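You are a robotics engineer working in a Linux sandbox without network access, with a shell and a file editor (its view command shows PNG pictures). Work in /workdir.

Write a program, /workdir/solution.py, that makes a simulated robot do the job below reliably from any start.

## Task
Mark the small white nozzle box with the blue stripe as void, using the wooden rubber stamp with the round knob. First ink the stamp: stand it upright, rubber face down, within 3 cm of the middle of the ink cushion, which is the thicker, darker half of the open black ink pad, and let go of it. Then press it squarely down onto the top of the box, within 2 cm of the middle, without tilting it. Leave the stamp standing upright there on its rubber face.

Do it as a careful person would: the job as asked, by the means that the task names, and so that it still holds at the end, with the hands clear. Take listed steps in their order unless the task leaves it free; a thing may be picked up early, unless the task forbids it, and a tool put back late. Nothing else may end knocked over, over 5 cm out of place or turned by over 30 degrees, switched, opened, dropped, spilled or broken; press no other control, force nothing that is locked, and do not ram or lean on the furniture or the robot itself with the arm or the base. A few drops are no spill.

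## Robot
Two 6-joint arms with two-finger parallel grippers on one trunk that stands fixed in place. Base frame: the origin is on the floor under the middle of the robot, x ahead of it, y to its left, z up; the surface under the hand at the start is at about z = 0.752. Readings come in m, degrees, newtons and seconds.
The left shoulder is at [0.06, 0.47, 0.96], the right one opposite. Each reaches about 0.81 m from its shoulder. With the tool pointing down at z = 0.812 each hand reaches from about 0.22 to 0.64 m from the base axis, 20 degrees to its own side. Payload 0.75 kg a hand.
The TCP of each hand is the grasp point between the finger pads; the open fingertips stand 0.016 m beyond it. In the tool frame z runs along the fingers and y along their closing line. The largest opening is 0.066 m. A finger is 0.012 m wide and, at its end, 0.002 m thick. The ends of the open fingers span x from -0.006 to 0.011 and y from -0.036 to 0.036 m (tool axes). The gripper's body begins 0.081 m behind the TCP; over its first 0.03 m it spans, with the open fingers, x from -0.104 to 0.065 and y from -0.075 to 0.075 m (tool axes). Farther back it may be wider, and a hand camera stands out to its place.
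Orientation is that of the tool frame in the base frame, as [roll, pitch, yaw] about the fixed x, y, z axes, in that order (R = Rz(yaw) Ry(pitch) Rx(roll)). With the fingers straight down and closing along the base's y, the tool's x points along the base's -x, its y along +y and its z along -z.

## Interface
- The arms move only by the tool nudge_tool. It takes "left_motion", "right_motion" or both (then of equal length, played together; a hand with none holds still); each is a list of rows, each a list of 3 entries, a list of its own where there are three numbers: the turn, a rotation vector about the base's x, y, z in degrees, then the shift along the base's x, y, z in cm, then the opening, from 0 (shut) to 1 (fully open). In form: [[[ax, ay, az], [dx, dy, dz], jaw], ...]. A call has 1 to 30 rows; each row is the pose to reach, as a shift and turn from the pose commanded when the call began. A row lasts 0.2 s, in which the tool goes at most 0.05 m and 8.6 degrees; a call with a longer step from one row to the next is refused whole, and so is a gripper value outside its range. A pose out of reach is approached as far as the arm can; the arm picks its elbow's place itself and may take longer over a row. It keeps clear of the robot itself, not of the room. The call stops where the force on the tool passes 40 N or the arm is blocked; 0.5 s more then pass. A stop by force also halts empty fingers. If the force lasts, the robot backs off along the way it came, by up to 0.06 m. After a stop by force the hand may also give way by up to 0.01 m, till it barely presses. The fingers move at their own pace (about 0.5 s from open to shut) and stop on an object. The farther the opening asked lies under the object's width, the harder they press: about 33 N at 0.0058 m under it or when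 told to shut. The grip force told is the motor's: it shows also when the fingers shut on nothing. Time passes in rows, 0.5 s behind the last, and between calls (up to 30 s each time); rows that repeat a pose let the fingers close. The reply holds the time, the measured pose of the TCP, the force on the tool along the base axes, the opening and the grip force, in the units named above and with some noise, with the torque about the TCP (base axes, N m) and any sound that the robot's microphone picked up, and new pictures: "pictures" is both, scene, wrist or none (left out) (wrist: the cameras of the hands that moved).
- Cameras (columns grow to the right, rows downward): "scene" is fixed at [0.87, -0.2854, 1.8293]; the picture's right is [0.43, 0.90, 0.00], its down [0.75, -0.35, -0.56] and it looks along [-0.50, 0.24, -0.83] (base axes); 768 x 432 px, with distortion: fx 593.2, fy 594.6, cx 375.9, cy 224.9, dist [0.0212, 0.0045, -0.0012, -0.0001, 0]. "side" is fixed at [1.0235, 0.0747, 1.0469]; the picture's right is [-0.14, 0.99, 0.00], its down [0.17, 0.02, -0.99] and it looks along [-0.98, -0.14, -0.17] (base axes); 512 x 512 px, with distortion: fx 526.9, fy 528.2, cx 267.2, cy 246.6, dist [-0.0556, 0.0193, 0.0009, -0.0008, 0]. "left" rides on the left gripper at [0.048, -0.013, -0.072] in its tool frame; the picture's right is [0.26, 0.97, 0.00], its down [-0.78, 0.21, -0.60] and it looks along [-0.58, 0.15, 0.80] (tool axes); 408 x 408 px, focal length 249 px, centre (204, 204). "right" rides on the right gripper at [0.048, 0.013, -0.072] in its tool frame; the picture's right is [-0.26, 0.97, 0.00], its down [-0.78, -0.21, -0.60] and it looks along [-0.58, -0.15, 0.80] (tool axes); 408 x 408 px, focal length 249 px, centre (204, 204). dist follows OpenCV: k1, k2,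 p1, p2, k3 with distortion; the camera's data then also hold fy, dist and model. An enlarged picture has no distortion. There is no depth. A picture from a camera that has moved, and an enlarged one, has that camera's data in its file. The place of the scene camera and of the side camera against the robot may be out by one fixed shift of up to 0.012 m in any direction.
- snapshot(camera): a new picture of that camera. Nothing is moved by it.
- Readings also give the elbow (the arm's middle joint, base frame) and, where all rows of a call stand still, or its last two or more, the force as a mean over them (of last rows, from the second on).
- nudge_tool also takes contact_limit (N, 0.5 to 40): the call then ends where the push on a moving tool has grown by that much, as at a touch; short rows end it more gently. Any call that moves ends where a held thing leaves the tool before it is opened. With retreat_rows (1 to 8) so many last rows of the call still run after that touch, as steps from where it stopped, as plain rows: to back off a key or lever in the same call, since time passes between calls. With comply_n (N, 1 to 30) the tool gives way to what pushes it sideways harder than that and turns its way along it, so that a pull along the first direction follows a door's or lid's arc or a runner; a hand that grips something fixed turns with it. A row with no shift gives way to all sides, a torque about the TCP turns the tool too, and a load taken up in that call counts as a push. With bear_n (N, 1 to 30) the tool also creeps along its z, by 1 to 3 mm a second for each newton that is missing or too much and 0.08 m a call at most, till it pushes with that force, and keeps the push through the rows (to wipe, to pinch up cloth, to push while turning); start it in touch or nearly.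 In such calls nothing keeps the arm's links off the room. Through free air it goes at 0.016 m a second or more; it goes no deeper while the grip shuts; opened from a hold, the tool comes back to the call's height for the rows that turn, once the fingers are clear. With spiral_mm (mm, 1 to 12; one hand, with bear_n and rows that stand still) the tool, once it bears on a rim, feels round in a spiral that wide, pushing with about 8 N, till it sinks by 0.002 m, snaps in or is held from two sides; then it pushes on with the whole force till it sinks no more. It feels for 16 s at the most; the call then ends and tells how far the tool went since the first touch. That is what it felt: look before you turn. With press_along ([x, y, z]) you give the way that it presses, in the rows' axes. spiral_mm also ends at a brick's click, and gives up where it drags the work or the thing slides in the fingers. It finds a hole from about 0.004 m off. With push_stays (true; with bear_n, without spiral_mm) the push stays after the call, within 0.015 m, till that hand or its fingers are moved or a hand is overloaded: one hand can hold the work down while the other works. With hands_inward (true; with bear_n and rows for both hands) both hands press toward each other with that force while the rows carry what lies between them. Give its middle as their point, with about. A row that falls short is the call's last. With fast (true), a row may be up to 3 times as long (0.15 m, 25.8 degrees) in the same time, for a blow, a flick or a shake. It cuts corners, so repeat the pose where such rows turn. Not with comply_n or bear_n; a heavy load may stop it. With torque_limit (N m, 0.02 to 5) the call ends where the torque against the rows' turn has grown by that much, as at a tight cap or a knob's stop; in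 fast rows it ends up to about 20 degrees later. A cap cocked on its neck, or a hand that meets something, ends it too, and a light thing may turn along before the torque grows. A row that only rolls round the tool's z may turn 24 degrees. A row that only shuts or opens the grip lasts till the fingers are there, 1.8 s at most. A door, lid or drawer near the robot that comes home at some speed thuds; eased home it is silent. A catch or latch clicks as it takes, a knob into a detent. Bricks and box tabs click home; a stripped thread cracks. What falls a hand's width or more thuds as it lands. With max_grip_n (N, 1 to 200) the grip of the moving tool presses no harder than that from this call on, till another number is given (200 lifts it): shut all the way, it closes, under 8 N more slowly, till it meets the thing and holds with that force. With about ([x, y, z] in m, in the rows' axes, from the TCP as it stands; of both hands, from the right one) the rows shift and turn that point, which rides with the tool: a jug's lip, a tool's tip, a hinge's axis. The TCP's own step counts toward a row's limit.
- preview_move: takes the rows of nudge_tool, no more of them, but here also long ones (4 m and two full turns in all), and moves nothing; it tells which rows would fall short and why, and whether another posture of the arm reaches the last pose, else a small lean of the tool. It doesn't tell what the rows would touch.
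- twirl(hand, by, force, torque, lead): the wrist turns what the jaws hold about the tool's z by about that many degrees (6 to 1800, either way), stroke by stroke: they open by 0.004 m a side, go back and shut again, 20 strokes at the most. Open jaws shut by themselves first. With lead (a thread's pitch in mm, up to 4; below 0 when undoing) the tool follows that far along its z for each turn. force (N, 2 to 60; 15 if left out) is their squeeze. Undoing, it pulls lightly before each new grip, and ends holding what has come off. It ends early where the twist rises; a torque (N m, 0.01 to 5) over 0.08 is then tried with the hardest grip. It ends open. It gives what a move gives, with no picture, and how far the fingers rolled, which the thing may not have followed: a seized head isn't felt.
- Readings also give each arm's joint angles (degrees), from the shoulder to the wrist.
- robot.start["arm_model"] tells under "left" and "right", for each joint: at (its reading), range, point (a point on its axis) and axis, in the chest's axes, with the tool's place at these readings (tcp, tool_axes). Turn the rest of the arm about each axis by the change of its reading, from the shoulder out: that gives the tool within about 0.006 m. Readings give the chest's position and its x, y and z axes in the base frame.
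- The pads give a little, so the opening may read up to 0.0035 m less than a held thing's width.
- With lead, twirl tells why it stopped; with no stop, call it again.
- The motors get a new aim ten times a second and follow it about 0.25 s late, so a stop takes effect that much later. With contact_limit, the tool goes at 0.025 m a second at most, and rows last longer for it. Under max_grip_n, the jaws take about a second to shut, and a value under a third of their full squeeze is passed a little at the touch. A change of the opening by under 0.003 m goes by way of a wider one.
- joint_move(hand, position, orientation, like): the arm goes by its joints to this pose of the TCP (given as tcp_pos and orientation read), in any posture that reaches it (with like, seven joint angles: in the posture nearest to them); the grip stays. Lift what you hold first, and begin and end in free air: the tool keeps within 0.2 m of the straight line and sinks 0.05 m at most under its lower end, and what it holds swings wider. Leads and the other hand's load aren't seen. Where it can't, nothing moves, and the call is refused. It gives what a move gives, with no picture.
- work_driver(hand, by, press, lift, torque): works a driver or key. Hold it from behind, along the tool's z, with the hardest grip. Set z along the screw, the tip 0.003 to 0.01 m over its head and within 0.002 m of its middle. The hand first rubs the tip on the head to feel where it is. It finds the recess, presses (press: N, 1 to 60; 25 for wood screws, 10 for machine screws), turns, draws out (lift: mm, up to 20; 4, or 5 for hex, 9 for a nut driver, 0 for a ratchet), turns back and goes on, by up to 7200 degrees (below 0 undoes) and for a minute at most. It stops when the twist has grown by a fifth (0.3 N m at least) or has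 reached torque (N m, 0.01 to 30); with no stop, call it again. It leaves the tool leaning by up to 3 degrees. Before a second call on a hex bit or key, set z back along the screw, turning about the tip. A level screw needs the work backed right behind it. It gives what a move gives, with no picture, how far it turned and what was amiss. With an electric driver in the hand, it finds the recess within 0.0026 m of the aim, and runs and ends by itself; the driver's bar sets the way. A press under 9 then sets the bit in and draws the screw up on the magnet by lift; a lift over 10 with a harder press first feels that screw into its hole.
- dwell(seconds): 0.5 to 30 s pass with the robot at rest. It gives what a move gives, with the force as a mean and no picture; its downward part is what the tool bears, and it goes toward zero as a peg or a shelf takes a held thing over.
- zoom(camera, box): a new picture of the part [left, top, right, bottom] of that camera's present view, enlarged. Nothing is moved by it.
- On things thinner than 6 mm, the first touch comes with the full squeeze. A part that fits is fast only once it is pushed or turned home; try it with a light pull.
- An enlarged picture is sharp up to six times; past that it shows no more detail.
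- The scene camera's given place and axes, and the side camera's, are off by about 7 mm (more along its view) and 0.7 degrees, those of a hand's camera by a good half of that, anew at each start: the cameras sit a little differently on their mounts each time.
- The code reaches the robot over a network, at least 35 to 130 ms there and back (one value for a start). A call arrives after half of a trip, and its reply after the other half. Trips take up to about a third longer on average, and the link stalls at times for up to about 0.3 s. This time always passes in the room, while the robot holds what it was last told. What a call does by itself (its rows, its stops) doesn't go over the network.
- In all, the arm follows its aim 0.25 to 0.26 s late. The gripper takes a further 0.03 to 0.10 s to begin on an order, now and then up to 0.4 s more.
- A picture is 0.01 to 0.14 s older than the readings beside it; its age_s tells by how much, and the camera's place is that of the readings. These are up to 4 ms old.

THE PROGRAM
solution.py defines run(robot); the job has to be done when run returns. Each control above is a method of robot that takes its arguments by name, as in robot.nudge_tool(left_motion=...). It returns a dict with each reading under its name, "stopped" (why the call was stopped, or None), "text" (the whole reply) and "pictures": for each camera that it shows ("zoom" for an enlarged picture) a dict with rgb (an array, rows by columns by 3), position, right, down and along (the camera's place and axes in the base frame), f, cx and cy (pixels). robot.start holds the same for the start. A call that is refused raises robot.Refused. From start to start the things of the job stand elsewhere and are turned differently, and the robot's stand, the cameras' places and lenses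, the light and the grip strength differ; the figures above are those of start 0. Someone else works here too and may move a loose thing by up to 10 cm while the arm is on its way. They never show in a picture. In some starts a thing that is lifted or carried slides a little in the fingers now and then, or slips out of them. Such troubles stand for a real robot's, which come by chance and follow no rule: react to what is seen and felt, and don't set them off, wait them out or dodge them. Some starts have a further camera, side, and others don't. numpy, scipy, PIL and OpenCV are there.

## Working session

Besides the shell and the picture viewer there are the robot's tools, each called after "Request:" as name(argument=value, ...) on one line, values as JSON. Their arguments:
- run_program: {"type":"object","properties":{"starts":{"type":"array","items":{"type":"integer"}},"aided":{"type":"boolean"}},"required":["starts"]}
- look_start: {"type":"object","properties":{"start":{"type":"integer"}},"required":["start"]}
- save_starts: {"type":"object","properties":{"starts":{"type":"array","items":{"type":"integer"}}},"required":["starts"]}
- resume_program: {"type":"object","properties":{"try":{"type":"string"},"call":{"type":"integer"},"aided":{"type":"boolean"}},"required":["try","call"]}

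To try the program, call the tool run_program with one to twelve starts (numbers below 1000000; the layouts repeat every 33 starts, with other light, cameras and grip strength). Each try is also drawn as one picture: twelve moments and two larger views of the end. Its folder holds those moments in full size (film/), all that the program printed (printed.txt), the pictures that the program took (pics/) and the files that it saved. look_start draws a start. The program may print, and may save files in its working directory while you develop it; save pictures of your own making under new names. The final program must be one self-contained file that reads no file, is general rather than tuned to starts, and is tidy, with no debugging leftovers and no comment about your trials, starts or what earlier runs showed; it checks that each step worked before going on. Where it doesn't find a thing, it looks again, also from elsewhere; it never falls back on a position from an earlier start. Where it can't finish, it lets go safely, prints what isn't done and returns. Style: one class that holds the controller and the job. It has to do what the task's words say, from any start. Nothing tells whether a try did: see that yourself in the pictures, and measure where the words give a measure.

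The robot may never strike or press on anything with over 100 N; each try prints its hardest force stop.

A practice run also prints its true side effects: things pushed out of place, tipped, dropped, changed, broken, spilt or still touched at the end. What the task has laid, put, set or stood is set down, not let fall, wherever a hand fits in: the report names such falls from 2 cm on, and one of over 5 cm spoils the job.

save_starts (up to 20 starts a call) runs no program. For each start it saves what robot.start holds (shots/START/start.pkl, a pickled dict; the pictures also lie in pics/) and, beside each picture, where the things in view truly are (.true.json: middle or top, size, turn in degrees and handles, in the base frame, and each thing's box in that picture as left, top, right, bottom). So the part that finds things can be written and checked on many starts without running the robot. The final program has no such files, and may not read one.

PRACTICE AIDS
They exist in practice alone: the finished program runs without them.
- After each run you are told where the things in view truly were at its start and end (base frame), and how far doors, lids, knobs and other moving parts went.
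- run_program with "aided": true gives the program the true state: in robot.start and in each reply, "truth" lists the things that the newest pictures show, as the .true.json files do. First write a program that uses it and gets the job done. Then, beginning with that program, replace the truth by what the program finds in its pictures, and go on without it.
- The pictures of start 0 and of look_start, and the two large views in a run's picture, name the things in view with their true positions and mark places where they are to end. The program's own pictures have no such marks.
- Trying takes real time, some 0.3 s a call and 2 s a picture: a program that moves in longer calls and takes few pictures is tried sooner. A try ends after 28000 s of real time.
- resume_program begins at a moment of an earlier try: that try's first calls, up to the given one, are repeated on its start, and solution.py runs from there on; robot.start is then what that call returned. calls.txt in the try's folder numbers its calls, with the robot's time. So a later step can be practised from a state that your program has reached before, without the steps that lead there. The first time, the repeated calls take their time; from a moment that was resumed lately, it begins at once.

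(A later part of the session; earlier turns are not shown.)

```bash
cd /workdir/dev; sed -n 300,375p p3_job.py; cat p4_dev.py p5_fault.py; sed -n 1,75p p1_geom.py
```

```text
        if self.held is not None and self.opening(self.hand) < 0.01:
            self.held, self.to_do = None, list(STEPS)
            self.last_seen["stamp"] = at_height(self.tool(self.hand), TABLE_Z)
            raise RuntimeError("the stamp left the fingers")
        tool = self.tool(self.hand)
        stretched = tool[2, 3] > CARRY_HEIGHT - 0.035 and norm(wrist_of(self.hand, tool)[0]) > STRETCHED
        if self.readings["stopped"] and not stretched:
            raise RuntimeError(f"the {self.hand} hand was {self.readings['stopped']}")

    def stay(self, count, **options):
        self.send([[[0, 0, 0], [0, 0, 0], self.jaw[self.hand]]] * count, **options)

    def grip(self, jaw, force=FIRM_GRIP):
        self.jaw[self.hand] = jaw
        self.stay(3 if force == FIRM_GRIP else 10, max_grip_n=force)

    def follow(self, path):
        """Move the hand as along a path of poses, which begins where it is; tells whether nothing stopped it."""
        for first in range(0, len(path) - 1, 28):
            start, *poses = path[first:first + 29]
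            rows = [[np.degrees(turn_vector(tool[:3, :3] @ start[:3, :3].T)).tolist(),
                     (100 * (tool[:3, 3] - start[:3, 3])).tolist(), self.jaw[self.hand]] for tool in poses]
            self.send(rows + rows[-1:] * 2)
            if self.readings["stopped"]:
                return False
        return True

    def stride(self):
        return 0.035 if self.held is None else 0.022

    def move(self, goal, tolerance=np.inf):
        """Go to a true pose; as the joints lag and stick, go again while it is missed by over `tolerance`."""
        error = self.error[self.hand]
        aim = pose(goal[:3, 3] - error[:3, 3], error[:3, :3].T @ goal[:3, :3])
        for _ in range(4):
            through = self.follow(glide(self.hand, self.read_tool(self.hand), aim, self.stride()))
            if through and self.miss(goal) < tolerance:
                return
        if not through:
            raise RuntimeError(f"the {self.hand} arm is stuck at full stretch")

    def miss(self, goal):
        """How far the hand is from a pose; a turn counts by what it moves the stamp's face."""
        tool = self.tool(self.hand)
        return max(norm(tool[:3, 3] - goal[:3, 3]), 0.08 * angle_between(tool, goal))

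    def rise(self):
        """Go straight up to where the hand and its load clear everything on the table."""
        tool, height = self.tool(self.hand), EMPTY_HEIGHT if self.held is None else CARRY_HEIGHT
        if tool[2, 3] < height - 0.02:
            self.move(at_height(tool, height), 0.015)

    def travel(self, goal):
        """Rise and go across to a pose high over the table."""
        for _ in range(2):
            self.rise()
            start, mirror = self.read_tool(self.hand), -SIDE[self.hand]
            if may_flip(self.hand, glide(self.hand, start, goal, 0.02)):
                angles = np.array(self.readings[f"{self.hand}_joint angles"][4:]) * [mirror, 1, mirror]
                self.follow(sweep(self.hand, start, angles, goal, self.stride()))
            self.move(goal, 0.02)
            if self.miss(goal) < 0.04:
                return
        raise RuntimeError(f"the {self.hand} hand does not get across")

    def use(self, hand):
        """Make a hand (or none) the working one, parking the one that worked before."""
        if self.hand not in (None, hand):
            self.travel(PARKED[self.hand])
        self.hand = hand

    # ------------------------------------------------------------ finding things

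    def face(self, point):
        """Bring the working hand to where its camera sees a point well, if it can. A held stamp stays upright."""
        view = self.views[self.hand]
from p3_job import *  # DEV
import pickle as _pk, time as _tm, traceback as _tb
_LOG=[]; _F=[None]; _T={}; _N=[0]
def _say(*a): print(*a,file=_F[0],flush=True)
def _r(x,k=1000): return str(np.round(np.asarray(x,float)*k).astype(int).tolist()).replace(', ',',')
def _p(P): return f"{_r(P[:3,3])} y{np.degrees(yaw_of(P)):.0f} t{np.degrees(tilt_of(P)):.1f}"
def _tr(r):
    for t in r.get('truth',[]): _T['cushion' if 'top' in t and t['name']=='ink pad' else t['name']]=t
def _ts(n):
    t=_T.get(n)
    return '' if not t else f" TRUE {_r(t.get('top') or t['centre'])} y{t['yaw']} t{t.get('tilt')}"
class _Bot:
    def __init__(s,r): s._r=r; s.start=r.start; s.Refused=r.Refused; _tr(r.start)
    def __getattr__(s,n):
        def f(**k):
            r=getattr(s._r,n)(**k); _N[0]+=1; _tr(r); h='left' if 'left_motion' in k else 'right'
            if n=='nudge_tool':
                rows=k[h+'_motion']; extra=[l for l in r['text'].split('\n') if not l.startswith(('left','right','time','chest','pictures','truth','stops so','stopped'))]
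                _say(f"  #{_N[0]} t{r['time_s']} {h[0]} n{len(rows)} d{_r(rows[-1][1],10)} -> {_r(r[h+'_tcp_pos'])} F{_r(r[h+'_ft_force'],1)} w{r[h+'_gripper_width']*1000:.1f} g{r[h+'_finger_force']:.0f} J{_r(r[h+'_joint angles'][4:],1)}",r['stopped'] or '',extra or '',{a:b for a,b in k.items() if 'motion' not in a and a!='pictures'} or '')
            else: _say(f"  #{_N[0]} {n} {k}")
            return r
        return f
def _wrapf(name,fmt):
    f=globals()[name]
    def g(*a,**k):
        t=_tm.process_time(); r=f(*a,**k); m=fmt(r,*a)
        if m: _say('   ',name,m,f"({_tm.process_time()-t:.1f}s)")
        return r
    globals()[name]=g
_IN=[0]
def _fs(r,*a): return None if _IN[0] else f"{_p(r.pose)} ov{r.overlap:.2f} sh{r.shown:.2f}"+_ts('rubber stamp')
_find0=find_stamp
def find_stamp(*a):
    _IN[0]=1; r=_find0(*a); _IN[0]=0; return r
_wrapf('fit_stamp',_fs); _wrapf('find_stamp',lambda r,*a:_fs(r) if r else 'None')
_wrapf('find_flat',lambda r,th,v,m,h,*a:f"{th.name[-3:]} h{np.max(h):.2f} {_p(r.pose)} m{r.merit:.1f} sh{r.shown:.2f}"+_ts('cushion' if th is PAD else 'nozzle box'))
_wrapf('sweep',lambda r,*a:f'{len(r)} poses from {_r(a[2],1)} zmin {min(t[2,3] for t in r):.3f}'); _wrapf('best_grasp',lambda r,*a:'None' if not r else f"{r.hand} head{np.degrees(yaw_of(r.tool)):.0f} lean{np.degrees(r.lean):.0f} tight{int(r.tight)} to {_p(a[1])}")
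def _wrapm(name):
    f=getattr(StampJob,name)
    def g(s,*a,**k):
        if name not in('wrist_view','scene_view'): _say(name.upper(),*[x.name for x in a if hasattr(x,'name')])
        r=f(s,*a,**k)
        if name in('wrist_view','scene_view'):
            h=a[0] if a else 'scene'; import copy; v=copy.copy(r); v.clear=r.clear.copy(); v.n=_N[0]; v.cam=h; v.T=dict(_T); v.held=s.held; v.tool=s.tool(h) if a else None; _LOG.append(v)
            if a: _say(f"    view{len(_LOG)-1} {h[0]} grid {r.grid.count if r.grid else None} err {_r(s.error[h][:3,3])} {_r(turn_vector(s.error[h][:3,:3]),57.3)}")
            else: _say(f"    view{len(_LOG)-1} scene {r.rgb.shape}")
        return r
    setattr(StampJob,name,g)
for _m in dir(StampJob):
    if _m in('wrist_view','scene_view','seek_flat','seek_stamp','pick','hover','press','let_go','stamp_on','advance','relay','find_again','free_spots','lower_here','swing_upright','set_down'): _wrapm(_m)
_print0=print
def print(*a,**k):
    if 'file' not in k and _F[0]: _print0('!!',*a,file=_F[0],flush=True)
    _print0(*a,**k)
_run0=run
def run(robot):
    _F[0]=open('trace.txt','w'); _LOG.clear(); _N[0]=0; _T.clear(); t=_tm.process_time()
    try: _run0(_Bot(robot))
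    except Exception as e: _say(_tb.format_exc()); print('EXC',repr(e))
    finally: _pk.dump(_LOG,open('views.pkl','wb')); print('calls',_N[0],'views',len(_LOG),'cpu',round(_tm.process_time()-t))
# dev only: emulated troubles
_FAULTS=FAULTLIST
_run1=run
def run(robot):
    rs=np.random.RandomState(int(1e4*sum(abs(np.array(robot.start['left_tcp_pos']+robot.start['right_tcp_pos']))))%99991)
    kind=_FAULTS[rs.randint(len(_FAULTS))]; which=rs.randint(2); left=[1]; _print0('FAULT',kind,which)
    def off(P,lo=.03,hi=.1):
        a=rs.uniform(0,7); d=rs.uniform(lo,hi)*np.array([np.cos(a),np.sin(a),0]); Q=spun(shifted(P,d),rs.uniform(-.3,.3)); Q[0,3]=max(Q[0,3],.22); print('emulated stale by',_r(Q[:3,3]-P[:3,3])); return Q
    def due(s):
        if left[0] and 2-len(s.to_do)==which: left[0]=0; return True
    O={n:getattr(StampJob,n) for n in('send','stamp_on','pick','find_again','advance')}
    def send(s,rows,**k):
        if kind in('drop','topple') and s.held is not None and np.hypot(*rows[-1][1][:2])>6 and len(rows)>6 and due(s):
            if kind=='drop':
                i=rs.randint(2,len(rows)-3); rows=[[r[0],r[1],1.0 if i<=j<i+3 else 0.0] for j,r in enumerate(rows)]+[rows[-1]]*(2 if len(rows)<29 else 0)
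            else:
                i=rs.randint(len(rows)//3,len(rows)//2+1); O['send'](s,rows[:i]); a=rs.uniform(0,7); v=35*np.array([np.cos(a),np.sin(a),0])
                R=[[(v*j/6).tolist(),[0,0,-j*.5],0.0] for j in range(1,7)]; rows=R+[R[-1]]*2+[[R[-1][0],R[-1][1],1.0]]*4+[[R[-1][0],[0,0,2],1.0],[R[-1][0],[0,0,5],1.0]]+[[R[-1][0],[0,0,5],0.0]]*4
        O['send'](s,rows,**k)
    def stamp_on(s,thing,spot):
        if kind=='moved' and due(s): spot=s.last_seen[thing.name]=off(spot)
        O['stamp_on'](s,thing,spot)
    def find_again(s,thing,spot):
        r=O['find_again'](s,thing,spot)
        if kind=='late' and due(s): r=s.last_seen[thing.name]=off(r,.02)
        return r
    def pick(s,grasp,stamp):
        if kind=='stale' and due(s):
            q=s.last_seen['stamp']=off(stamp,.015); g=s.plan(q,level_pose(.33,0,TABLE_Z,0)); grasp,stamp=(g,q) if g else (grasp,stamp)
        O['pick'](s,grasp,stamp)
    def advance(s):
        if kind=='flip': globals()['may_flip']=lambda h,p:abs(s.readings[h+'_joint angles'][4])>120
        if kind in('far','near','flip') and left[0]:
            left[0]=0; spot=level_pose(*((.635,0.) if kind!='near' else (.2,.06*rs.choice([-1,1]))),TABLE_Z,0); st,_=s.seek_stamp(); g=s.plan(st,spot); s.pick(g,st); s.set_down(spot); _print0('relocated',g.hand,g.lean)
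        O['advance'](s)
    for n,f in dict(advance=advance,send=send,stamp_on=stamp_on,pick=pick,find_again=find_again).items(): setattr(StampJob,n,f)
    try: _run1(robot)
    finally:
        for n in O: setattr(StampJob,n,O[n])
"""Ink a rubber stamp on its pad and leave it pressed onto the nozzle box.

The table's hole grid tells how each camera truly lies, so that all pictures,
and the hands that carry two of the cameras, share one frame. Things are found
by matching models of their shape and colours. Poses are 4x4 matrices in that
frame; lengths are in metres and angles in radians.
"""
from itertools import product
from types import SimpleNamespace

import cv2
import numpy as np
from numpy.linalg import inv, norm
from scipy.optimize import least_squares
from scipy.spatial.transform import Rotation

TABLE_Z = 0.752
HOLE_PITCH = 0.05
WORK_AREA = np.array([[0.17, -0.55], [0.73, 0.45]])
UP = np.array([0.0, 0.0, 1.0])

SIDE = {"left": 1, "right": -1}
SHOULDER = {hand: np.array([0.06, 0.47 * side, 0.96]) for hand, side in SIDE.items()}
UPPER_ARM, FOREARM, HAND_LENGTH = 0.306, 0.300, 0.200
FULL_OPENING = 0.066
BASE_PLATE = ((-0.20, 0.18), (-0.62, 0.62), (0.775, 0.835))
GRIPPER_BODY = ((-0.104, 0.065), (-0.075, 0.075), (-0.14, -0.081))
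# The two long outline edges of a finger in tool axes, y counted from its pad.
FINGER_EDGES = np.array([[[0.0090, -0.0010, 0.016], [0.0182, 0.0203, -0.03]],
                         [[0.0027, -0.0020, 0.016], [-0.0132, 0.0023, -0.03]]])


# ---------------------------------------------------------------- geometry

def wrap(value, period=2 * np.pi):
    return (value + period / 2) % period - period / 2


def turn(vector):
    return Rotation.from_rotvec(vector).as_matrix()


def turn_vector(matrix):
    return Rotation.from_matrix(matrix).as_rotvec()


def pose(position, axes):
    result = np.eye(4)
    result[:3, :3], result[:3, 3] = axes, position
    return result


def level_pose(x, y, z, yaw):
    return pose([x, y, z], turn(yaw * UP))


def tool_pose(position, heading, lean):
    """A hand whose camera faces `heading`, its fingers leaning that way from straight down."""
    return pose(position, turn(heading * UP) @ turn([0, np.pi - lean, 0]))


def shifted(frame, shift):
    return pose(frame[:3, 3] + shift, frame[:3, :3])


def turned(frame, vector, pivot):
    rotation = turn(vector)
    return pose(pivot + rotation @ (frame[:3, 3] - pivot), rotation @ frame[:3, :3])


def place(frame, points):
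    return np.asarray(points) @ frame[:3, :3].T + frame[:3, 3]


def angle_between(a, b):
```

```bash
cd /workdir; ls runs | tail -12; ls runs/032_start398; cat runs/032_start398/printed.txt; tail -n 120 runs/032_start398/trace.txt | cut -c1-220 | head -130
```

```text
029_start343
029_start345
029_start348
030_start365
030_start368
030_start372
030_start379
031_start379
031_start402
031_start407
032_start398
032_start405
calls.txt
film.png
printed.txt
solution.py
trace.txt
FAULT topple 0
Setback: the stamp left the fingers
Setback: the left hand was stopped in row 2 (left hand): the force on the tool passed its limit at 40 N (the readings are from after the stop); the commanded pose is now the measured one
Setback: the left hand was stopped in row 2 (left hand): the force on the tool passed its limit at 40 N (the readings are from after the stop); the commanded pose is now the measured one
Setback: the left hand was stopped in row 3 (left hand): the force on the tool passed its limit at 40 N (the readings are from after the stop); the commanded pose is now the measured one
Setback: the left hand was stopped in row 2 (left hand): the force on the tool passed its limit at 40 N (the readings are from after the stop); the commanded pose is now the measured one
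Setback: the left hand was stopped in row 3 (left hand): the force on the tool passed its limit at 40 N (the readings are from after the stop); the commanded pose is now the measured one
Setback: the left hand was stopped in row 2 (left hand): the force on the tool passed its limit at 40 N (the readings are from after the stop); the commanded pose is now the measured one
Setback: the left hand was stopped in row 3 (left hand): the force on the tool passed its limit at 40 N (the readings are from after the stop); the commanded pose is now the measured one
Setback: the left hand was stopped in row 3 (left hand): the force on the tool passed its limit at 40 N (the readings are from after the stop); the commanded pose is now the measured one
Setback: the left hand was stopped in row 2 (left hand): the force on the tool passed its limit at 40 N (the readings are from after the stop); the commanded pose is now the measured one
Not done: the stamp has not been pressed onto the ink cushion.
Not done: the stamp has not been pressed onto the nozzle box.
calls 306 views 75 cpu 166
!! Setback: the left hand was stopped in row 3 (left hand): the force on the tool passed its limit at 40 N (the readings are from after the stop); the commanded pose is now the measured one
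ADVANCE
LET_GO
  #242 t642.9 l n3 d[0,0,0] -> [516,-30,780] F[12,-17,0] w43.7 g0 J[-26,43,-129]   {'max_grip_n': 200}
  #243 t644.5 l n5 d[-38,15,57] -> [476,-10,821] F[17,-24,-6] w43.7 g0 J[-28,42,-125]   
  #244 t647.0 l n9 d[0,0,141] -> [480,-18,956] F[-1,2,-10] w66.0 g0 J[-20,63,-137]   
SEEK_FLAT ink cushion
  #245 t653.6 l n30 d[-169,376,73] -> [314,354,1060] F[11,-6,2] w66.0 g0 J[-8,98,-44]   
  #246 t656.8 l n13 d[-11,64,22] -> [304,420,1084] F[11,-3,2] w66.0 g0 J[-1,99,-24]   
  #247 t658.3 l n4 d[-4,3,-33] -> [298,425,1053] F[13,-3,8] w66.0 g0 J[2,90,-28]   
  #248 t662.5 r n18 d[165,296,-92] -> [460,-122,962] F[-15,-14,-5] w65.6 g0 J[0,72,3]   
  #249 t663.4 r n1 d[0,0,0] -> [460,-122,962] F[-14,-12,-3] w65.6 g0 J[0,72,3]   
    view61 r grid 72 err [6,1,-4] [-1,0,2]
    find_stamp [460,-9,768] y-49 t90.8 ov0.84 sh1.00 TRUE [494,-24,768] y-107.0 t89 (7.3s)
    find_flat ion h0.15 [510,-98,766] y-100 t0.0 m14.6 sh0.95 TRUE [506,-100,766] y-98.0 tNone (1.3s)
SEEK_STAMP
  #250 t675.1 r n7 d[-43,90,2] -> [416,-31,965] F[-16,-19,-6] w65.6 g0 J[0,79,4]   
  #251 t676.0 r n1 d[0,0,0] -> [416,-31,965] F[-14,-18,-6] w65.6 g0 J[0,79,4]   
    view62 r grid 84 err [6,1,-6] [-1,0,2]
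    find_stamp [461,-9,767] y-7 t89.8 ov0.84 sh1.00 TRUE [494,-24,768] y-107.0 t89 (7.0s)
    best_grasp None (0.1s)
    best_grasp None (0.1s)
RELAY
FREE_SPOTS
  #252 t688.7 r n20 d[-122,-390,90] -> [299,-419,1057] F[11,3,3] w65.6 g0 J[2,88,-28]   
  #253 t693.5 l n21 d[13,-423,-92] -> [308,4,959] F[-12,24,-7] w66.0 g0 J[2,88,4]   
  #254 t694.4 l n1 d[0,0,0] -> [308,4,959] F[-12,23,-6] w66.0 g0 J[2,88,4]   
    view63 l grid 92 err [2,-2,-5] [0,-2,-3]
  #255 t700.4 l n21 d[-10,418,95] -> [300,418,1054] F[14,-4,6] w66.0 g0 J[1,91,-27]   
  #256 t705.3 r n21 d[6,419,-90] -> [301,-3,962] F[-11,-21,-6] w65.6 g0 J[0,87,4]   
  #257 t706.2 r n1 d[0,0,0] -> [301,-3,962] F[-10,-21,-6] w65.6 g0 J[0,87,4]   
    view64 r grid 82 err [7,-1,-7] [-1,0,2]
    best_grasp left head-17 lean40 tight1 to [327,22,752] y-0 t0.0 (0.1s)
    best_grasp right head90 lean18 tight1 to [510,-98,766] y-100 t0.0 (3.1s)
PICK
  #258 t715.4 r n21 d[-8,-417,94] -> [296,-417,1060] F[10,3,1] w65.6 g0 J[2,90,-27]   
  #259 t720.4 l n22 d[156,-425,-90] -> [453,-4,961] F[-12,22,-4] w66.0 g0 J[-31,56,56]   
  #260 t722.5 l n7 d[2,-3,-105] -> [454,-7,864] F[2,-5,6] w66.0 g0 J[-38,44,67]   
  #261 t723.3 l n1 d[0,0,0] -> [454,-7,863] F[2,-3,5] w66.0 g0 J[-38,44,67]   
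    view65 l grid 35 err [-2,-6,2] [2,-2,-3]
    fit_stamp [457,-10,769] y7 t89.5 ov0.82 sh1.00 TRUE [494,-24,768] y-107.0 t89 (0.9s)
  #262 t726.1 l n3 d[0,0,0] -> [454,-7,861] F[3,-6,5] w44.2 g0 J[-39,43,68]   {'max_grip_n': 200}
  #263 t727.7 l n5 d[38,-8,-54] -> [489,-12,802] F[-14,18,6] w44.2 g0 J[-38,40,68]   
  #264 t728.6 l n1 d[0,0,0] -> [489,-12,802] F[-12,17,5] w44.2 g0 J[-38,40,68]   
    view66 l grid None err [-2,-6,2] [2,-2,-3]
    fit_stamp [457,-10,768] y39 t89.3 ov0.73 sh1.00 TRUE [494,-24,768] y-107.0 t89 (0.7s)
  #265 t730.8 l n4 d[28,-10,-28] -> [518,-29,783] F[-16,23,9] w44.1 g0 J[-36,40,63]   
  #266 t732.0 l n3 d[-1,7,-8] -> [518,-29,783] F[10,-20,10] w44.2 g0 J[-36,40,63]   
  #267 t733.2 l n3 d[-1,7,-8] -> [518,-28,782] F[10,-16,10] w44.6 g2 J[-36,40,63]   
  #268 t734.5 l n3 d[-1,6,-8] -> [518,-24,783] F[6,-14,13] w44.6 g2 J[-36,40,63]   
  #269 t735.3 l n1 d[0,0,0] -> [518,-24,783] F[5,-13,13] w44.4 g2 J[-36,40,63]   
    view67 l grid None err [-2,-6,2] [2,-2,-3]
    fit_stamp [462,-17,762] y72 t89.2 ov0.54 sh0.96 TRUE [494,-24,768] y-107.0 t89 (0.8s)
  #270 t737.6 l n3 d[5,-1,-14] -> [524,-27,783] F[-21,22,24] w43.8 g0 J[-35,42,61]   
  #271 t738.7 l n3 d[-1,2,-14] -> [526,-28,783] F[11,-15,0] w43.9 g0 J[-35,42,62] stopped in row 3 (left hand): the force on the tool passed its limit at 40 N (the readings are from after the stop); the commanded pose is
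!! Setback: the left hand was stopped in row 3 (left hand): the force on the tool passed its limit at 40 N (the readings are from after the stop); the commanded pose is now the measured one
ADVANCE
LET_GO
  #272 t739.9 l n3 d[0,0,0] -> [526,-28,783] F[13,-18,-1] w43.7 g0 J[-36,42,62]   {'max_grip_n': 200}
  #273 t741.5 l n5 d[-44,14,53] -> [482,-10,820] F[13,-21,-8] w43.7 g0 J[-39,41,67]   
  #274 t743.8 l n8 d[0,0,138] -> [486,-17,952] F[-1,2,-9] w66.1 g0 J[-28,58,52]   
SEEK_FLAT ink cushion
  #275 t749.0 l n23 d[-184,442,97] -> [305,423,1083] F[11,-3,3] w66.1 g0 J[5,95,-28]   
  #276 t750.5 l n4 d[-3,3,-35] -> [300,428,1050] F[11,0,7] w66.1 g0 J[2,90,-28]   
  #277 t754.7 r n18 d[169,300,-95] -> [463,-122,962] F[-16,-14,-5] w65.6 g0 J[0,73,3]   
  #278 t755.5 r n1 d[0,0,0] -> [463,-122,962] F[-15,-13,-5] w65.6 g0 J[0,73,3]   
    view68 r grid 70 err [6,2,-4] [-1,0,2]
    find_stamp [460,-8,767] y-46 t90.7 ov0.83 sh1.00 TRUE [494,-22,768] y-105.0 t89 (6.0s)
    find_flat ion h0.15 [519,-95,766] y-95 t0.0 m15.9 sh0.96 TRUE [516,-98,766] y-96.0 tNone (1.2s)
SEEK_STAMP
  #279 t765.9 r n7 d[-48,91,2] -> [415,-28,963] F[-15,-20,-7] w65.6 g0 J[0,78,4]   
  #280 t766.7 r n1 d[0,0,0] -> [416,-28,963] F[-15,-18,-7] w65.6 g0 J[0,78,4]   
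    view69 r grid 76 err [6,1,-6] [-1,0,2]
    find_stamp [460,-8,767] y3 t89.7 ov0.84 sh1.00 TRUE [494,-22,768] y-105.0 t89 (7.1s)
    best_grasp None (0.1s)
    best_grasp None (0.1s)
RELAY
FREE_SPOTS
  #281 t779.9 r n21 d[-122,-393,93] -> [297,-418,1060] F[10,3,3] w65.6 g0 J[2,89,-28]   
  #282 t784.7 l n21 d[12,-422,-92] -> [310,9,957] F[-12,23,-7] w66.1 g0 J[2,87,4]   
  #283 t785.5 l n1 d[0,0,0] -> [310,8,957] F[-12,22,-5] w66.1 g0 J[2,87,4]   
    view70 l grid 90 err [2,-1,-5] [0,-2,-3]
  #284 t791.8 l n21 d[-12,413,97] -> [300,415,1055] F[12,-4,2] w66.1 g0 J[1,91,-26]   
  #285 t796.6 r n21 d[8,418,-93] -> [300,-6,965] F[-10,-18,-4] w65.6 g0 J[0,87,4]   
  #286 t797.6 r n1 d[0,0,0] -> [300,-5,965] F[-5,-11,-2] w65.6 g0 J[0,87,4]   
    view71 r grid 90 err [7,-1,-6] [-1,0,2]
    best_grasp left head-15 lean40 tight1 to [327,22,752] y-0 t0.0 (0.1s)
    best_grasp right head110 lean25 tight1 to [519,-95,766] y-95 t0.0 (3.4s)
PICK
  #287 t807.3 r n21 d[-7,-414,92] -> [298,-417,1058] F[9,3,2] w65.6 g0 J[2,89,-27]   
  #288 t812.3 l n22 d[156,-422,-91] -> [452,-2,960] F[-12,22,-2] w66.1 g0 J[-32,58,59]   
  #289 t814.3 l n7 d[2,-4,-104] -> [454,-8,863] F[2,-5,7] w66.1 g0 J[-39,46,69]   
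  #290 t815.2 l n1 d[0,0,0] -> [454,-8,862] F[2,-3,6] w66.1 g0 J[-39,46,69]   
    view72 l grid 35 err [-1,-5,1] [2,-2,-3]
    fit_stamp [458,-9,769] y11 t89.5 ov0.82 sh1.00 TRUE [494,-22,768] y-105.0 t89 (0.9s)
  #291 t818.1 l n3 d[0,0,0] -> [454,-9,860] F[1,-2,4] w44.1 g0 J[-39,45,70]   {'max_grip_n': 200}
  #292 t819.7 l n5 d[39,-4,-54] -> [488,-8,804] F[-13,19,6] w44.1 g0 J[-39,41,70]   
  #293 t820.9 l n3 d[4,-5,3] -> [493,-13,805] F[-13,16,5] w44.1 g0 J[-38,41,68]   
  #294 t821.7 l n1 d[0,0,0] -> [493,-13,805] F[-12,15,4] w44.1 g0 J[-38,41,68]   
    view73 l grid None err [-1,-5,1] [2,-2,-3]
    fit_stamp [458,-9,768] y48 t89.6 ov0.75 sh1.00 TRUE [494,-22,768] y-105.0 t89 (0.9s)
  #295 t824.1 l n4 d[24,-6,-30] -> [520,-26,783] F[-18,24,10] w44.2 g0 J[-36,42,65]   
  #296 t825.4 l n3 d[-3,7,-8] -> [520,-24,783] F[16,-25,7] w44.5 g2 J[-37,42,66]   
  #297 t826.6 l n3 d[-2,5,-8] -> [519,-23,783] F[12,-19,7] w44.5 g2 J[-37,42,66]   
  #298 t827.9 l n3 d[-2,4,-8] -> [518,-22,783] F[14,-22,10] w44.3 g2 J[-37,42,66]   
  #299 t828.7 l n1 d[0,0,0] -> [518,-22,783] F[12,-20,11] w44.4 g2 J[-37,42,66]   
    view74 l grid None err [-1,-5,1] [2,-2,-3]
    fit_stamp [463,-16,759] y92 t89.3 ov0.47 sh0.94 TRUE [494,-22,768] y-105.0 t89 (1.3s)
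  #300 t831.3 l n3 d[5,-1,-16] -> [523,-25,783] F[-18,19,25] w43.9 g0 J[-36,43,63]   
  #301 t832.2 l n3 d[0,2,-16] -> [526,-26,783] F[6,-6,-1] w43.9 g0 J[-36,43,64] stopped in row 2 (left hand): the force on the tool passed its limit at 40 N (the readings are from after the stop); the commanded pose is n
!! Setback: the left hand was stopped in row 2 (left hand): the force on the tool passed its limit at 40 N (the readings are from after the stop); the commanded pose is now the measured one
LET_GO
  #302 t833.5 l n3 d[0,0,0] -> [526,-26,783] F[10,-12,-1] w43.9 g0 J[-36,43,64]   {'max_grip_n': 200}
  #303 t835.1 l n5 d[-44,12,53] -> [480,-12,821] F[16,-21,-8] w43.9 g0 J[-39,43,69]   
  #304 t837.3 l n8 d[0,0,138] -> [483,-15,953] F[1,0,-10] w65.9 g0 J[-29,60,54]   
  #305 t842.6 l n23 d[-182,440,96] -> [305,421,1081] F[8,-3,0] w65.9 g0 J[5,95,-28]   
  #306 t844.0 l n4 d[-4,4,-32] -> [300,426,1052] F[14,-1,7] w65.9 g0 J[2,90,-28]   
!! Not done: the stamp has not been pressed onto the ink cushion.
!! Not done: the stamp has not been pressed onto the nozzle box.
!! calls 306 views 75 cpu 166
```

```bash
cd /workdir/dev; cat p2_vision.py; sed -n 75,275p p1_geom.py; cat t_tight.py
```

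```text
from p1_geom import *  # DEV


# ---------------------------------------------------------------- pad and box

def outline(x0, x1, y0, y1, width, signs=(1, 1)):
    """The four strips along a rectangle's sides."""
    w = width / 2
    return ([(x0, x1, y - w, y + w, signs[0]) for y in (y0, y1)]
            + [(x - w, x + w, y0, y1, signs[1]) for x in (x0, x1)])


# A flat thing's look is a list of terms: (level, cue, weight, rectangles). A rectangle is
# (x from, x to, y from, y to, sign), in mm from the middle of the face that takes the stamp.
PAD = SimpleNamespace(
    name="ink cushion", top=0.766, face=(0.048, 0.029), tolerance=0.02, push=6, terms=[
        (0.766, "light", -16, [(-46, 46, -27, 27, 1)]),
        (0.766, "rough", -50, [(-43, 43, -24, 24, 1)]),
        (0.766, "line", 29, outline(-51.5, 51.5, -32.5, 32.5, 3, (-1, -1))
         + outline(-55, 55, -36, 36, 3) + outline(-47, 47, -28, 28, 3)),
        (0.766, "edge", 28, outline(-52, 52, -33, 33, 6, (-1, 1))),
        (0.766, "known", -14, [(-55, 55, -36, 112, 1)]),
        (0.758, "light", 2, [(-46, 46, 48, 98, 1)]),
        (0.758, "edge", 13, outline(-53, 53, 39, 107, 7, (-1, 1))[1:])])
BOX = SimpleNamespace(
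    name="nozzle box", top=0.802, face=(0.045, 0.030), tolerance=0.015, push=12, terms=[
        (0.802, "blue", 9, [(-45, 45, 16, 30, 1)]),
        (0.802, "blue", -20, [(-45, 45, -30, 14, 1)]),
        (0.802, "colour", -28, [(-60, 60, 33, 90, 1), (-60, -47, 10, 33, 1), (47, 60, 10, 33, 1)]),
        (0.802, "red", 14, [(-26, 26, -23, -11, 1)]),
        (0.802, "light", 9, [(-45, 45, -30, -24, 1), (-45, 45, -10, -5, 1), (-45, 45, 12, 15, 1)]),
        (0.802, "rough", 6, [(-39, 39, -4, 11, 1)]),
        (0.802, "edge", 40, outline(-45, 45, -30, 30, 4, (-1, 1)) + [(-45, 45, 14, 18, -1)]),
        (0.802, "known", -30, [(-45, 45, -30, 30, 1)])])


def blur(image, sigma):
    return cv2.GaussianBlur(image, (0, 0), sigma)


def tones_of(view):
    """Each pixel's brightness, red and blue as logs, free of the camera's colour cast."""
    logs = np.log(blur(view.rgb.astype(np.float32), 0.6) + 4)
    tint = logs[..., [0, 2]] - logs[..., [1]]
    grey = (np.abs(tint).max(2) < 0.25) & (view.clear > 0) & (np.abs(logs[..., 1] - 4.5) < 1)
    return np.dstack([logs.mean(2), tint - (np.median(tint[grey], axis=0) if grey.any() else 0)])


def level_cues(view, xs, ys, z):
    """What a picture shows on a level, in 1 mm cells; each cue is zero where nothing is seen."""
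    points = lattice(xs, ys, [z])[:, :, 0]
    pixels = project(view, points)
    distance = np.linalg.norm(points - view.frame[:3, 3], axis=-1)
    grain = distance ** 1.5 / np.sqrt(view.frame[2, 3] - z) / view.focal
    clear = ((sample(view.clear, pixels) > 0) & (grain < 0.004)).astype(np.float32)
    tones = blur(tones_of(view), max(0.0004 / grain.min(), 0.3))
    light, red, blue = np.moveaxis(sample(tones, pixels), -1, 0)

    def mean_light(size):
        return cv2.blur(light * clear, (size, size)) / (cv2.blur(clear, (size, size)) + 1e-4)

    along_x, along_y = np.gradient(blur(light, 0.9))
    power = along_x ** 2 + along_y ** 2 + 0.0004
    blueness, redness = np.clip((blue - red - 0.2) / 0.3, 0, 1), np.clip((red - 0.1) / 0.15, 0, 1)
    cues = {"known": 1, "light": np.tanh((light - mean_light(101)) / 0.3),
            "line": np.tanh((blur(light, 0.7) - mean_light(9)) / 0.1),
            "rough": 1 - 0.0004 / power, "edge": (along_x ** 2 - along_y ** 2) / power,
            "slanted edge": 2 * along_x * along_y / power,
            "blue": blueness, "red": redness, "colour": np.maximum(blueness, redness)}
    known = cv2.erode(clear, np.ones((5, 5), np.uint8))
    return {name: cue * known for name, cue in cues.items()}


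def stencil(rectangles, reach):
    """A term's rectangles as a picture of 1 mm cells around the thing's origin, of unit weight."""
    span = np.arange(-reach, reach + 1)

    def cover(low, high):
        return np.clip(np.minimum(span - low, high - span) + 0.5, 0, 1)

    total = sum(sign * np.outer(cover(x0, x1), cover(y0, y1)) for x0, x1, y0, y1, sign in rectangles)
    return (total / np.abs(total).sum()).astype(np.float32)


def find_flat(thing, view, middle, half, yaws=np.radians(np.arange(0, 360, 5))):
    """The pose that fits the pad or box best within `half` of `middle`.

    Its merit is about 15 for a clear and whole view; `shown` is the share of its face in view.
    """
    step, reach = 3, 126
    counts = np.ceil(np.broadcast_to(half, 2) * 1000 / step).astype(int)
    xs, ys = (m + np.arange(-n * step - reach, n * step + reach + 1) / 1000 for m, n in zip(middle, counts))

    def coarse(image):
        return cv2.blur(image, (step, step))[::step, ::step].astype(np.float32)

    levels = {z: level_cues(view, xs, ys, z) for z in {term[0] for term in thing.terms}}
    merit = np.zeros((len(yaws), *(2 * counts + 1)), np.float32)
    for z, name, weight, rectangles in thing.terms:
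        cue, slanted = coarse(levels[z][name]), coarse(levels[z]["slanted edge"])
        mask = weight * step ** 2 * coarse(stencil(rectangles, reach))
        for k, yaw in enumerate(yaws):
            spin = cv2.getRotationMatrix2D((reach // step,) * 2, np.degrees(yaw), 1)
            seen = np.float32(cue * np.cos(2 * yaw) + slanted * np.sin(2 * yaw)) if name == "edge" else cue
            merit[k] += cv2.matchTemplate(seen, cv2.warpAffine(mask, spin, mask.shape), cv2.TM_CCORR)
    k, *cell = np.unravel_index(merit.argmax(), merit.shape)
    found = level_pose(*(middle + (cell - counts) * step / 1000), thing.top, yaws[k])
    face = lattice(*(np.linspace(-size, size, 9) for size in thing.face), [0])[:, :, 0]
    shown = sample(view.clear, project(view, place(found, face))).mean()
    return SimpleNamespace(pose=found, merit=merit.max(), shown=shown)


# ---------------------------------------------------------------- stamp

# The stamp's axes start in the middle of its rubber face; z runs up the handle.
KNOB = np.array([0.0, 0.0, 0.061])
HANDLE = ((17, 8.1), (34, 7.0), (44, 9.7), (55, 14.8), (62, 15.5), (69, 13.2), (74, 8.2), (78, 1.0))
CIRCLE = np.array([[np.cos(a), np.sin(a), 0] for a in np.radians(np.arange(0, 360, 15))])
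RINGS = np.array([radius * CIRCLE + z * UP for z, radius in HANDLE]) / 1000
STAMP_BLOCK = np.vstack([corner + 0.002 * np.vstack([CIRCLE[::3], UP])
                         for corner in corners(((-0.0281, 0.0281), (-0.0128, 0.0128), (0.0037, 0.0153)))])
STAMP_HANDLE = [rings.reshape(-1, 3) for rings in (RINGS[:2], RINGS[1:3], RINGS[2:])]
STAMP_RUBBER = corners(((-0.0295, 0.0295), (-0.0142, 0.0142), (0.0, 0.002)))
STAMP_LABEL = corners(((-0.0254, 0.0254), (0.0148,), (0.0, 0.0134)))
STAMP_BOUNDS = [corners(((-0.033, 0.033), (-0.018, 0.018), (-0.002, 0.020))),
                corners(((-0.012, 0.012), (-0.012, 0.012), (0.020, 0.045))),
                corners(((-0.017, 0.017), (-0.017, 0.017), (0.045, 0.080)))]
# How it can rest (standing, on a long side, on an end), at any yaw, with its origin over the floor.
POSTURES = (([0, 0, 0], 0.0, 180), ([np.pi / 2, 0, 0], 0.015, 360), ([0, 1.87, 0], 0.034, 360))
RESTS = [(kind, pose(height * UP, turn(yaw * UP) @ turn(tip))) for kind, (tip, height, sweep) in enumerate(POSTURES)
         for yaw in np.radians(np.arange(0, sweep, 20))]


def lies(stamp):
    return tilt_of(stamp) > 0.8


def wood_in(view):
    """How much each pixel looks like the stamp's wood, from 0 to 1."""
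    light, red, blue = np.moveaxis(tones_of(view), -1, 0)
    warmth = red - blue
    hue = red / np.maximum(warmth, 0.1)
    small = np.ones((3, 3), np.uint8)
    woody = (warmth > 0.32) & (hue < 0.58) & ((hue > 0.24) | (view.rgb[..., 0] > 240))
    woody = cv2.morphologyEx(woody.astype(np.float32), cv2.MORPH_OPEN, small)
    # Unlike their ratio, the difference of red and blue falls to a half just at a blurred edge.
    excess = np.exp(light - (red + blue) / 3) * (np.exp(red) - np.exp(blue))
    nearby = cv2.dilate(excess * woody, small, iterations=2)
    edges = np.clip(2 * excess / (nearby + 1e-3) - 0.5, 0, 1) * (nearby > 0)
    return np.maximum(edges, cv2.erode(woody * np.clip(4 * warmth - 1.2, 0, 1), small)).astype(np.float32)


def stamp_window(view, wood, middle):
    """The wood and the clear pixels around a point in cells of about 1 mm, and a painter of stamps."""
    zoom = max(depth_of(view, middle), 0.03) / view.focal / 0.001
    offset = 70 - zoom * project(view, middle)
    pixels = (lattice(np.arange(140), np.arange(140))[..., ::-1] - offset) / zoom

    def paint(stamp, labelled):
        canvas = np.zeros((420, 420), np.uint8)
        _, across, above = place(inv(stamp), view.frame[:3, 3])
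        foot, handle = [(STAMP_BLOCK, 255)], [(solid, 255) for solid in STAMP_HANDLE]
        if labelled and abs(across) > STAMP_LABEL[0, 1]:
            foot.append((STAMP_LABEL * [1, np.sign(across), 1], 0))
        for solid, value in foot + handle if above > 0 else handle + foot + [(STAMP_RUBBER, 0)]:
            fill_hull(canvas, 3 * (zoom * project(view, place(stamp, solid)) + offset) + 1, value)
        return cv2.resize(canvas, (140, 140), interpolation=cv2.INTER_AREA) / np.float32(255)

    return sample(blur(wood, max(0.4 / zoom, 0.3)), pixels), sample(view.clear.astype(np.float32), pixels), paint


def overlap_of(shape, wood, known):
    near = known * (blur(shape, 5) > 0.02)
    return np.sum(np.minimum(shape, wood) * near) / (np.sum(np.maximum(shape, wood) * near) + 100)


def fit_stamp(view, guess, doubt, axes=np.eye(3)):
    """Fit the stamp's outline; `doubt` tells how far the knob may shift and turn along `axes`.

    The white label is on one long side only, so the side in view is tried with and without it.
    """
    wood, known, paint = stamp_window(view, wood_in(view), place(guess, 0.04 * UP))

    def moved(x):
        return shifted(turned(guess, axes @ x[3:], place(guess, KNOB)), axes @ x[:3])

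    def residuals(x, softness, labelled):
        misses = blur((paint(moved(x), labelled) - wood) * known, softness)[::2, ::2].ravel()
        return np.concatenate([0.7 * np.sqrt(softness) * misses / (1 + 10 * misses ** 2) ** 0.25, x / doubt])

    def slopes(x, softness, labelled):
        steps = np.diag([0.0003] * 3 + [0.006] * 3) * softness
        return np.array([(residuals(x + step, softness, labelled) - residuals(x - step, softness, labelled))
                         / (2 * step.sum()) for step in steps]).T

    fits = []
    for labelled in (True, False):
        x = np.zeros(6)
        for softness in (4.0, 1.0):
            result = least_squares(residuals, x, slopes, args=(softness, labelled),
                                   x_scale=[0.003] * 3 + [0.06] * 3, max_nfev=12, ftol=2e-3)
            x = result.x
        fits.append((result.cost, moved(x)))
    stamp = min(fits, key=lambda fit: fit[0])[1]
    shape = paint(stamp, False)
    long_side = cv2.dilate(shape - paint(stamp, True), np.ones((5, 5), np.uint8))
    return SimpleNamespace(pose=stamp, overlap=overlap_of(shape, wood, known * (1 - long_side)),
                           shown=np.sum(shape * known) / (np.sum(shape) + 1))


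def stamp_guesses(view):
    """Resting poses that match a patch of wood, as (score, kind of rest, pose)."""
    wood = wood_in(view)
    _, _, stats, middles = cv2.connectedComponentsWithStats(
        cv2.morphologyEx(np.uint8(wood > 0.5) * view.clear, cv2.MORPH_CLOSE, np.ones((5, 5), np.uint8)))
    blobs = np.argsort(-stats[1:, cv2.CC_STAT_AREA])[:12] + 1
    for blob, floor in product(blobs, (TABLE_Z, PAD.top, BOX.top)):
        middle = point_at(view, middles[blob], floor + 0.035)
        if middle is None or not in_work_area(middle):
            continue
        if not 300 < stats[blob, cv2.CC_STAT_AREA] * (1000 * depth_of(view, middle) / view.focal) ** 2 < 5000:
            continue
        seen, known, paint = stamp_window(view, wood, middle)
        for kind, rest in RESTS:
            bulk = place(rest, 0.035 * UP)
            guess = shifted(rest, point_at(view, middles[blob], floor + bulk[2]) - bulk)
            shape = paint(guess, True)[20:-20, 20:-20]
            _, score, _, cell = cv2.minMaxLoc(cv2.matchTemplate((2 * seen - 1) * known, shape, cv2.TM_CCORR))
            pixel = project(view, middle + view.frame[:3, :2] @ (np.array(cell) - 20) / 1000)
            centre = point_at(view, pixel, floor + bulk[2])
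            if centre is not None:
                yield score / (np.sum(seen * known) + 300), kind, shifted(rest, centre - bulk)


def find_stamp(view):
    """The stamp at rest on the table, the pad or the box, or propped on a rim; None if it does not show."""
    guesses = sorted(stamp_guesses(view), key=lambda guess: -guess[0])
    fits = []
    for wanted, sway in enumerate((0.02, 0.05, 0.05)):
        if not any(fit.overlap > 0.85 and fit.shown > 0.7 for fit in fits):
            fits += [fit_stamp(view, guess, [0.03, 0.03, 0.003, sway, sway, 0.5])
                     for guess in [guess for _, kind, guess in guesses if kind == wanted][:2]]
    best = max(fits, key=lambda fit: fit.overlap + 0.1 * fit.shown - 0.03 * tilt_of(fit.pose), default=None)
    if best and best.overlap < 0.85:
        propped = fit_stamp(view, best.pose, [0.03, 0.03, 0.008, 0.3, 0.3, 0.5])
        best = propped if propped.overlap > best.overlap + 0.04 else best
    return best if best and best.overlap > 0.55 else None


def hide_stamp(view, stamp):
    hide(view, [place(stamp, solid) for solid in STAMP_BOUNDS])
def angle_between(a, b):
    return norm(turn_vector(a[:3, :3] @ b[:3, :3].T))


def yaw_of(frame):
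    return np.arctan2(-frame[0, 1], frame[1, 1])


def tilt_of(frame):
    return np.arccos(np.clip(frame[2, 2], -1, 1))


def apart(a, b):
    """Level distance between two poses."""
    return norm(a[:2, 3] - b[:2, 3])


def in_work_area(points, margin=0.0):
    return np.all((points[..., :2] > WORK_AREA[0] + margin) & (points[..., :2] < WORK_AREA[1] - margin), axis=-1)


def corners(ranges):
    return np.array(list(product(*ranges)), float)


def lattice(*axes):
    return np.stack(np.meshgrid(*axes, indexing="ij"), -1).astype(float)


# ---------------------------------------------------------------- pictures

def make_view(picture):
    """A picture with its camera model; `clear` marks the pixels that the robot does not hide."""
    rgb = np.ascontiguousarray(picture["rgb"])
    axes = np.array([picture["right"], picture["down"], picture["along"]], float).T
    return SimpleNamespace(
        rgb=rgb, clear=np.ones(rgb.shape[:2], np.uint8),
        frame=pose(picture["position"], Rotation.from_matrix(axes).as_matrix()),
        focal=picture["f"], centre=np.array([picture["cx"], picture["cy"]]) - 0.5)


def depth_of(view, points):
    return (points - view.frame[:3, 3]) @ view.frame[:3, 2]


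def project(view, points):
    local = (points - view.frame[:3, 3]) @ view.frame[:3, :3]
    flat = local[..., :2] / np.maximum(local[..., 2:], 1e-3)
    return np.clip(flat * view.focal + view.centre, -2e4, 2e4)


def point_at(view, pixel, z):
    """Where the ray of a pixel meets the level z; None if it never does."""
    ray = view.frame[:3, :3] @ np.append((pixel - view.centre) / view.focal, 1)
    reach = (z - view.frame[2, 3]) / ray[2]
    return view.frame[:3, 3] + reach * ray if reach > 0 else None


def sample(image, pixels):
    """The image at a table of pixel positions; zero outside it."""
    return cv2.remap(image, pixels.astype(np.float32), None, cv2.INTER_LINEAR)


def fill_hull(mask, pixels, value):
    hull = cv2.convexHull(np.round(pixels * 16).astype(np.int32))
    cv2.fillConvexPoly(mask, hull, value, shift=4)


def hide(view, solids):
    """Mark the pixels behind convex solids, each given by its corners, as unusable."""
    for solid in solids:
        depth = depth_of(view, solid)
        front, back = depth > 0.02, depth <= 0.02
        if front.any():
            share = (depth[front, None] - 0.02) / (depth[front, None] - depth[back])
            cut = solid[front, None] + share[..., None] * (solid[back] - solid[front, None])
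            fill_hull(view.clear, project(view, np.vstack([solid[front], cut.reshape(-1, 3)])), 0)


def finger_edges(opening):
    """Outline edges of both fingers in tool axes: [finger, edge, end, xyz]."""
    return np.array([(FINGER_EDGES + [0, opening / 2, 0]) * [1, side, 1] for side in (1, -1)])


def hide_own_fingers(view, tool, opening):
    covered = np.zeros_like(view.clear)
    for ends in project(view, place(tool, finger_edges(opening))):
        fill_hull(covered, np.vstack([ends[:, 0], ends[:, 0] + 12 * (ends[:, 1] - ends[:, 0])]), 1)
    view.clear[cv2.dilate(covered, np.ones((9, 9), np.uint8)) > 0] = 0


def arm_solids(hand, elbow, tool, opening):
    """Rough convex shapes of an arm, for telling what it hides."""
    shoulder, wrist = SHOULDER[hand], place(tool, [0, 0, -HAND_LENGTH])
    ball = np.vstack([np.eye(3), -np.eye(3), 0.58 * corners([(-1, 1)] * 3)])
    links = ((shoulder - 0.13 * UP, 0.11, shoulder, 0.06), (shoulder, 0.05, elbow, 0.06),
             (elbow, 0.05, wrist, 0.04), (wrist, 0.045, place(tool, [0, 0, -0.12]), 0.05))
    solids = [np.vstack([a + ball * ra, b + ball * rb]) for a, ra, b, rb in links]
    solids.append(place(tool, corners(GRIPPER_BODY)))
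    for side in (1, -1):
        tip = corners(((-0.008, 0.013), (-0.003, 0.005), (0.018,)))
        root = corners(((-0.033, 0.033), (-0.003, 0.035), (-0.081,)))
        solids.append(place(tool, (np.vstack([tip, root]) + [0, opening / 2, 0]) * [1, side, 1]))
    return solids


MOUNT_SHIFTS = lattice(np.arange(-10, 10.1, 0.5), np.arange(-10, 10.1, 0.5),
                       np.arange(-11, 11.1, 1.0)).reshape(-1, 3) / 1000


def mount_evidence(view, tool):
    """How well the open fingers' outline fits for each of MOUNT_SHIFTS (camera axes)."""
    edges = place(tool, finger_edges(FULL_OPENING))
    grey = cv2.GaussianBlur(np.log(view.rgb.mean(2, dtype=np.float32) + 10), (0, 0), 1.3)
    shifts = MOUNT_SHIFTS @ view.frame[:3, :3].T
    evidence = np.zeros(len(shifts))
    for finger in edges:
        middle = project(view, finger).mean((0, 1))
        for tip, root in finger:
            start, end = project(view, np.array([tip, root]))
            normal = np.array([end[1] - start[1], start[0] - end[0]]) / norm(end - start)
            normal *= 2 * np.sign(normal @ ((start + end) / 2 - middle))
            points = tip + np.linspace(0.2, 0.9, 10)[:, None] * (root - tip)
            pixels = project(view, points - shifts[:, None]).reshape(41, -1, 2)
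            step = np.tanh(8 * (sample(grey, pixels + normal) - sample(grey, pixels - normal)))
            evidence += np.maximum(step, -0.5 * step).reshape(-1, 10).mean(1)
    return evidence


# ---------------------------------------------------------------- hole grid

def table_holes(view):
    """Small, lone spots on grey ground, placed on the table's level, the clearest first."""
    eye = view.frame[:3, 3]
    height = eye[2] - TABLE_Z
    middle, half = eye[:2] + 1.2 * height * view.frame[:2, 2], min(0.1 + 2 * height, 0.5)
    span = np.arange(-half, half, 0.001)
    points = lattice(middle[0] + span, middle[1] + span, [TABLE_Z])[:, :, 0]
    pixels = project(view, points)
    colour = sample(view.rgb, pixels)
    grey = cv2.cvtColor(colour, cv2.COLOR_RGB2GRAY)
    ground = cv2.medianBlur(grey, 21).astype(np.float32)
    contrast = np.abs(grey - ground) / (ground + 30)
    inner = cv2.GaussianBlur(contrast, (0, 0), 2.5)
    radius = norm(lattice(np.arange(-13, 14), np.arange(-13, 14)), axis=-1)
    ring = ((radius > 8.5) & (radius < 13)).astype(np.float32)
    quality = inner / (cv2.filter2D(contrast, -1, ring / ring.sum()) + 0.01)
    usable = cv2.erode(sample(view.clear, pixels), np.ones((15, 15), np.uint8), borderValue=0)
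    peaks = (inner == cv2.dilate(inner, np.ones((21, 21), np.uint8))) & (quality > 2.2) & (usable > 0)
    holes = []
    for i, j in sorted(zip(*np.nonzero(peaks)), key=lambda at: -quality[at]):
        window = np.s_[i - 6:i + 7, j - 6:j + 7]
        tint = colour[window].mean((0, 1)) + 10
        if norm(points[i, j] - eye) < 4 * height and tint.max() < 1.3 * tint.min():
            weight = np.minimum(contrast[window] / inner[i, j], 1) ** 2
            holes.append(np.tensordot(weight, points[window], 2) / weight.sum())
    return np.array(holes[:150]).reshape(-1, 3)


def fit_grid(view, doubt, least):
    """The camera's turn (up to `doubt`) and rise that put the holes on a square grid.

    Returns them with the place of one hole, or None if fewer than `least` holes fit.
    """
    eye = view.frame[:3, 3]
    rays = table_holes(view) - eye
    if len(rays) < least:
        return None
    height = eye[2] - TABLE_Z
    rays /= norm(rays, axis=1, keepdims=True)
    weight = rays[:, 2] ** 2 * np.exp(-np.arange(len(rays)) / 60)
    steps = np.linspace(-doubt, doubt, 13)
    turns = lattice(steps, steps, steps).reshape(-1, 3)
    bent = np.einsum("kij,nj->kni", turn(turns), rays)
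    slopes = (bent[..., :2] / -bent[..., 2:]).astype(np.float32)

    def misses(x):
        bent = rays @ turn(x[:3]).T
        spots = bent[:, :2] / -bent[:, 2:] * (height + x[3])
        return wrap(spots - x[4:], HOLE_PITCH) * -rays[:, 2:] / (0.0005 + 0.002 * height)

    def residuals(x):
        return np.concatenate([misses(x).ravel(), 2 * x[:3] / doubt, [x[3] / 0.008]])

    guesses = []
    for rise in np.arange(-0.02, 0.021, 0.005):
        phase = np.float32(2 * np.pi * (height + rise) / HOLE_PITCH) * slopes
        order = (weight @ np.cos(phase) + 1j * (weight @ np.sin(phase))) / weight.sum()
        merit = np.abs(order).sum(1) - 0.02 * norm(turns, axis=1) / doubt - 2 * abs(rise)
        k = merit.argmax()
        guesses.append((merit[k], np.r_[turns[k], rise, np.angle(order[k]) * HOLE_PITCH / (2 * np.pi)]))
    best, best_count = None, max(least - 1, 0.35 * len(rays))
    for _, x in sorted(guesses, key=lambda guess: -guess[0])[:3]:
        for scale in (3, 1):
            x = least_squares(residuals, x, loss="cauchy", f_scale=scale, x_scale=0.01, max_nfev=30).x
        count = np.sum(norm(misses(x), axis=1) < 1.5)
        if count > best_count and np.abs(x[:3]).max() < 1.3 * doubt and abs(x[3]) < 0.035:
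            best, best_count = x, count
    if best is None:
        return None
    return SimpleNamespace(turn=best[:3], rise=best[3], hole=eye[:2] + best[4:], count=best_count)
import p3_job as N, p3_v5 as O, json, glob, time
from p3_job import *
box=level_pose(.416,-.146,BOX.top,np.radians(-169)); pad=level_pose(.499,-.023,PAD.top,np.radians(-37))
st=pose([.491,-.195,.787],turn(np.radians(78)*UP)@turn([0,1.89,0]))
for m in(1,.3):
    g=best_grasp(st,pad,m,box,[]); print(m,g and (g.hand,np.degrees(yaw_of(g.tool)).round(),np.degrees(g.lean).round(),g.tight))
for k in range(20):
    T={('cushion' if 'top' in t and t['name']=='ink pad' else t['name']):t for f in glob.glob(f'../shots/{k}/**/*.true.json',recursive=True) for t in (lambda j:j if isinstance(j,list) else j.get('things',[]))(json.load(open(f)))}
    try: s=level_pose(*T['rubber stamp']['centre'][:2],TABLE_Z,np.pi/2); p=level_pose(*T['cushion']['top'],np.radians(T['cushion']['yaw'])); b=level_pose(*T['nozzle box']['centre'][:2],BOX.top,np.radians(T['nozzle box']['yaw']))
    except KeyError as e: print(k,'missing',e); continue
    out=[]
    for a,c in((s,p),(p,b)):
        r=[M.best_grasp(a,c,1,b,[]) for M in(O,N)]; d=[g and (g.hand[0],int(np.degrees(yaw_of(g.tool)).round()),int(np.degrees(g.lean).round())) for g in r]
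        out.append('same'+('T' if r[1] and r[1].tight else '') if d[0]==d[1] else str(d)+str(r[1] and r[1].tight))
    print(k,out,end='; ')
```

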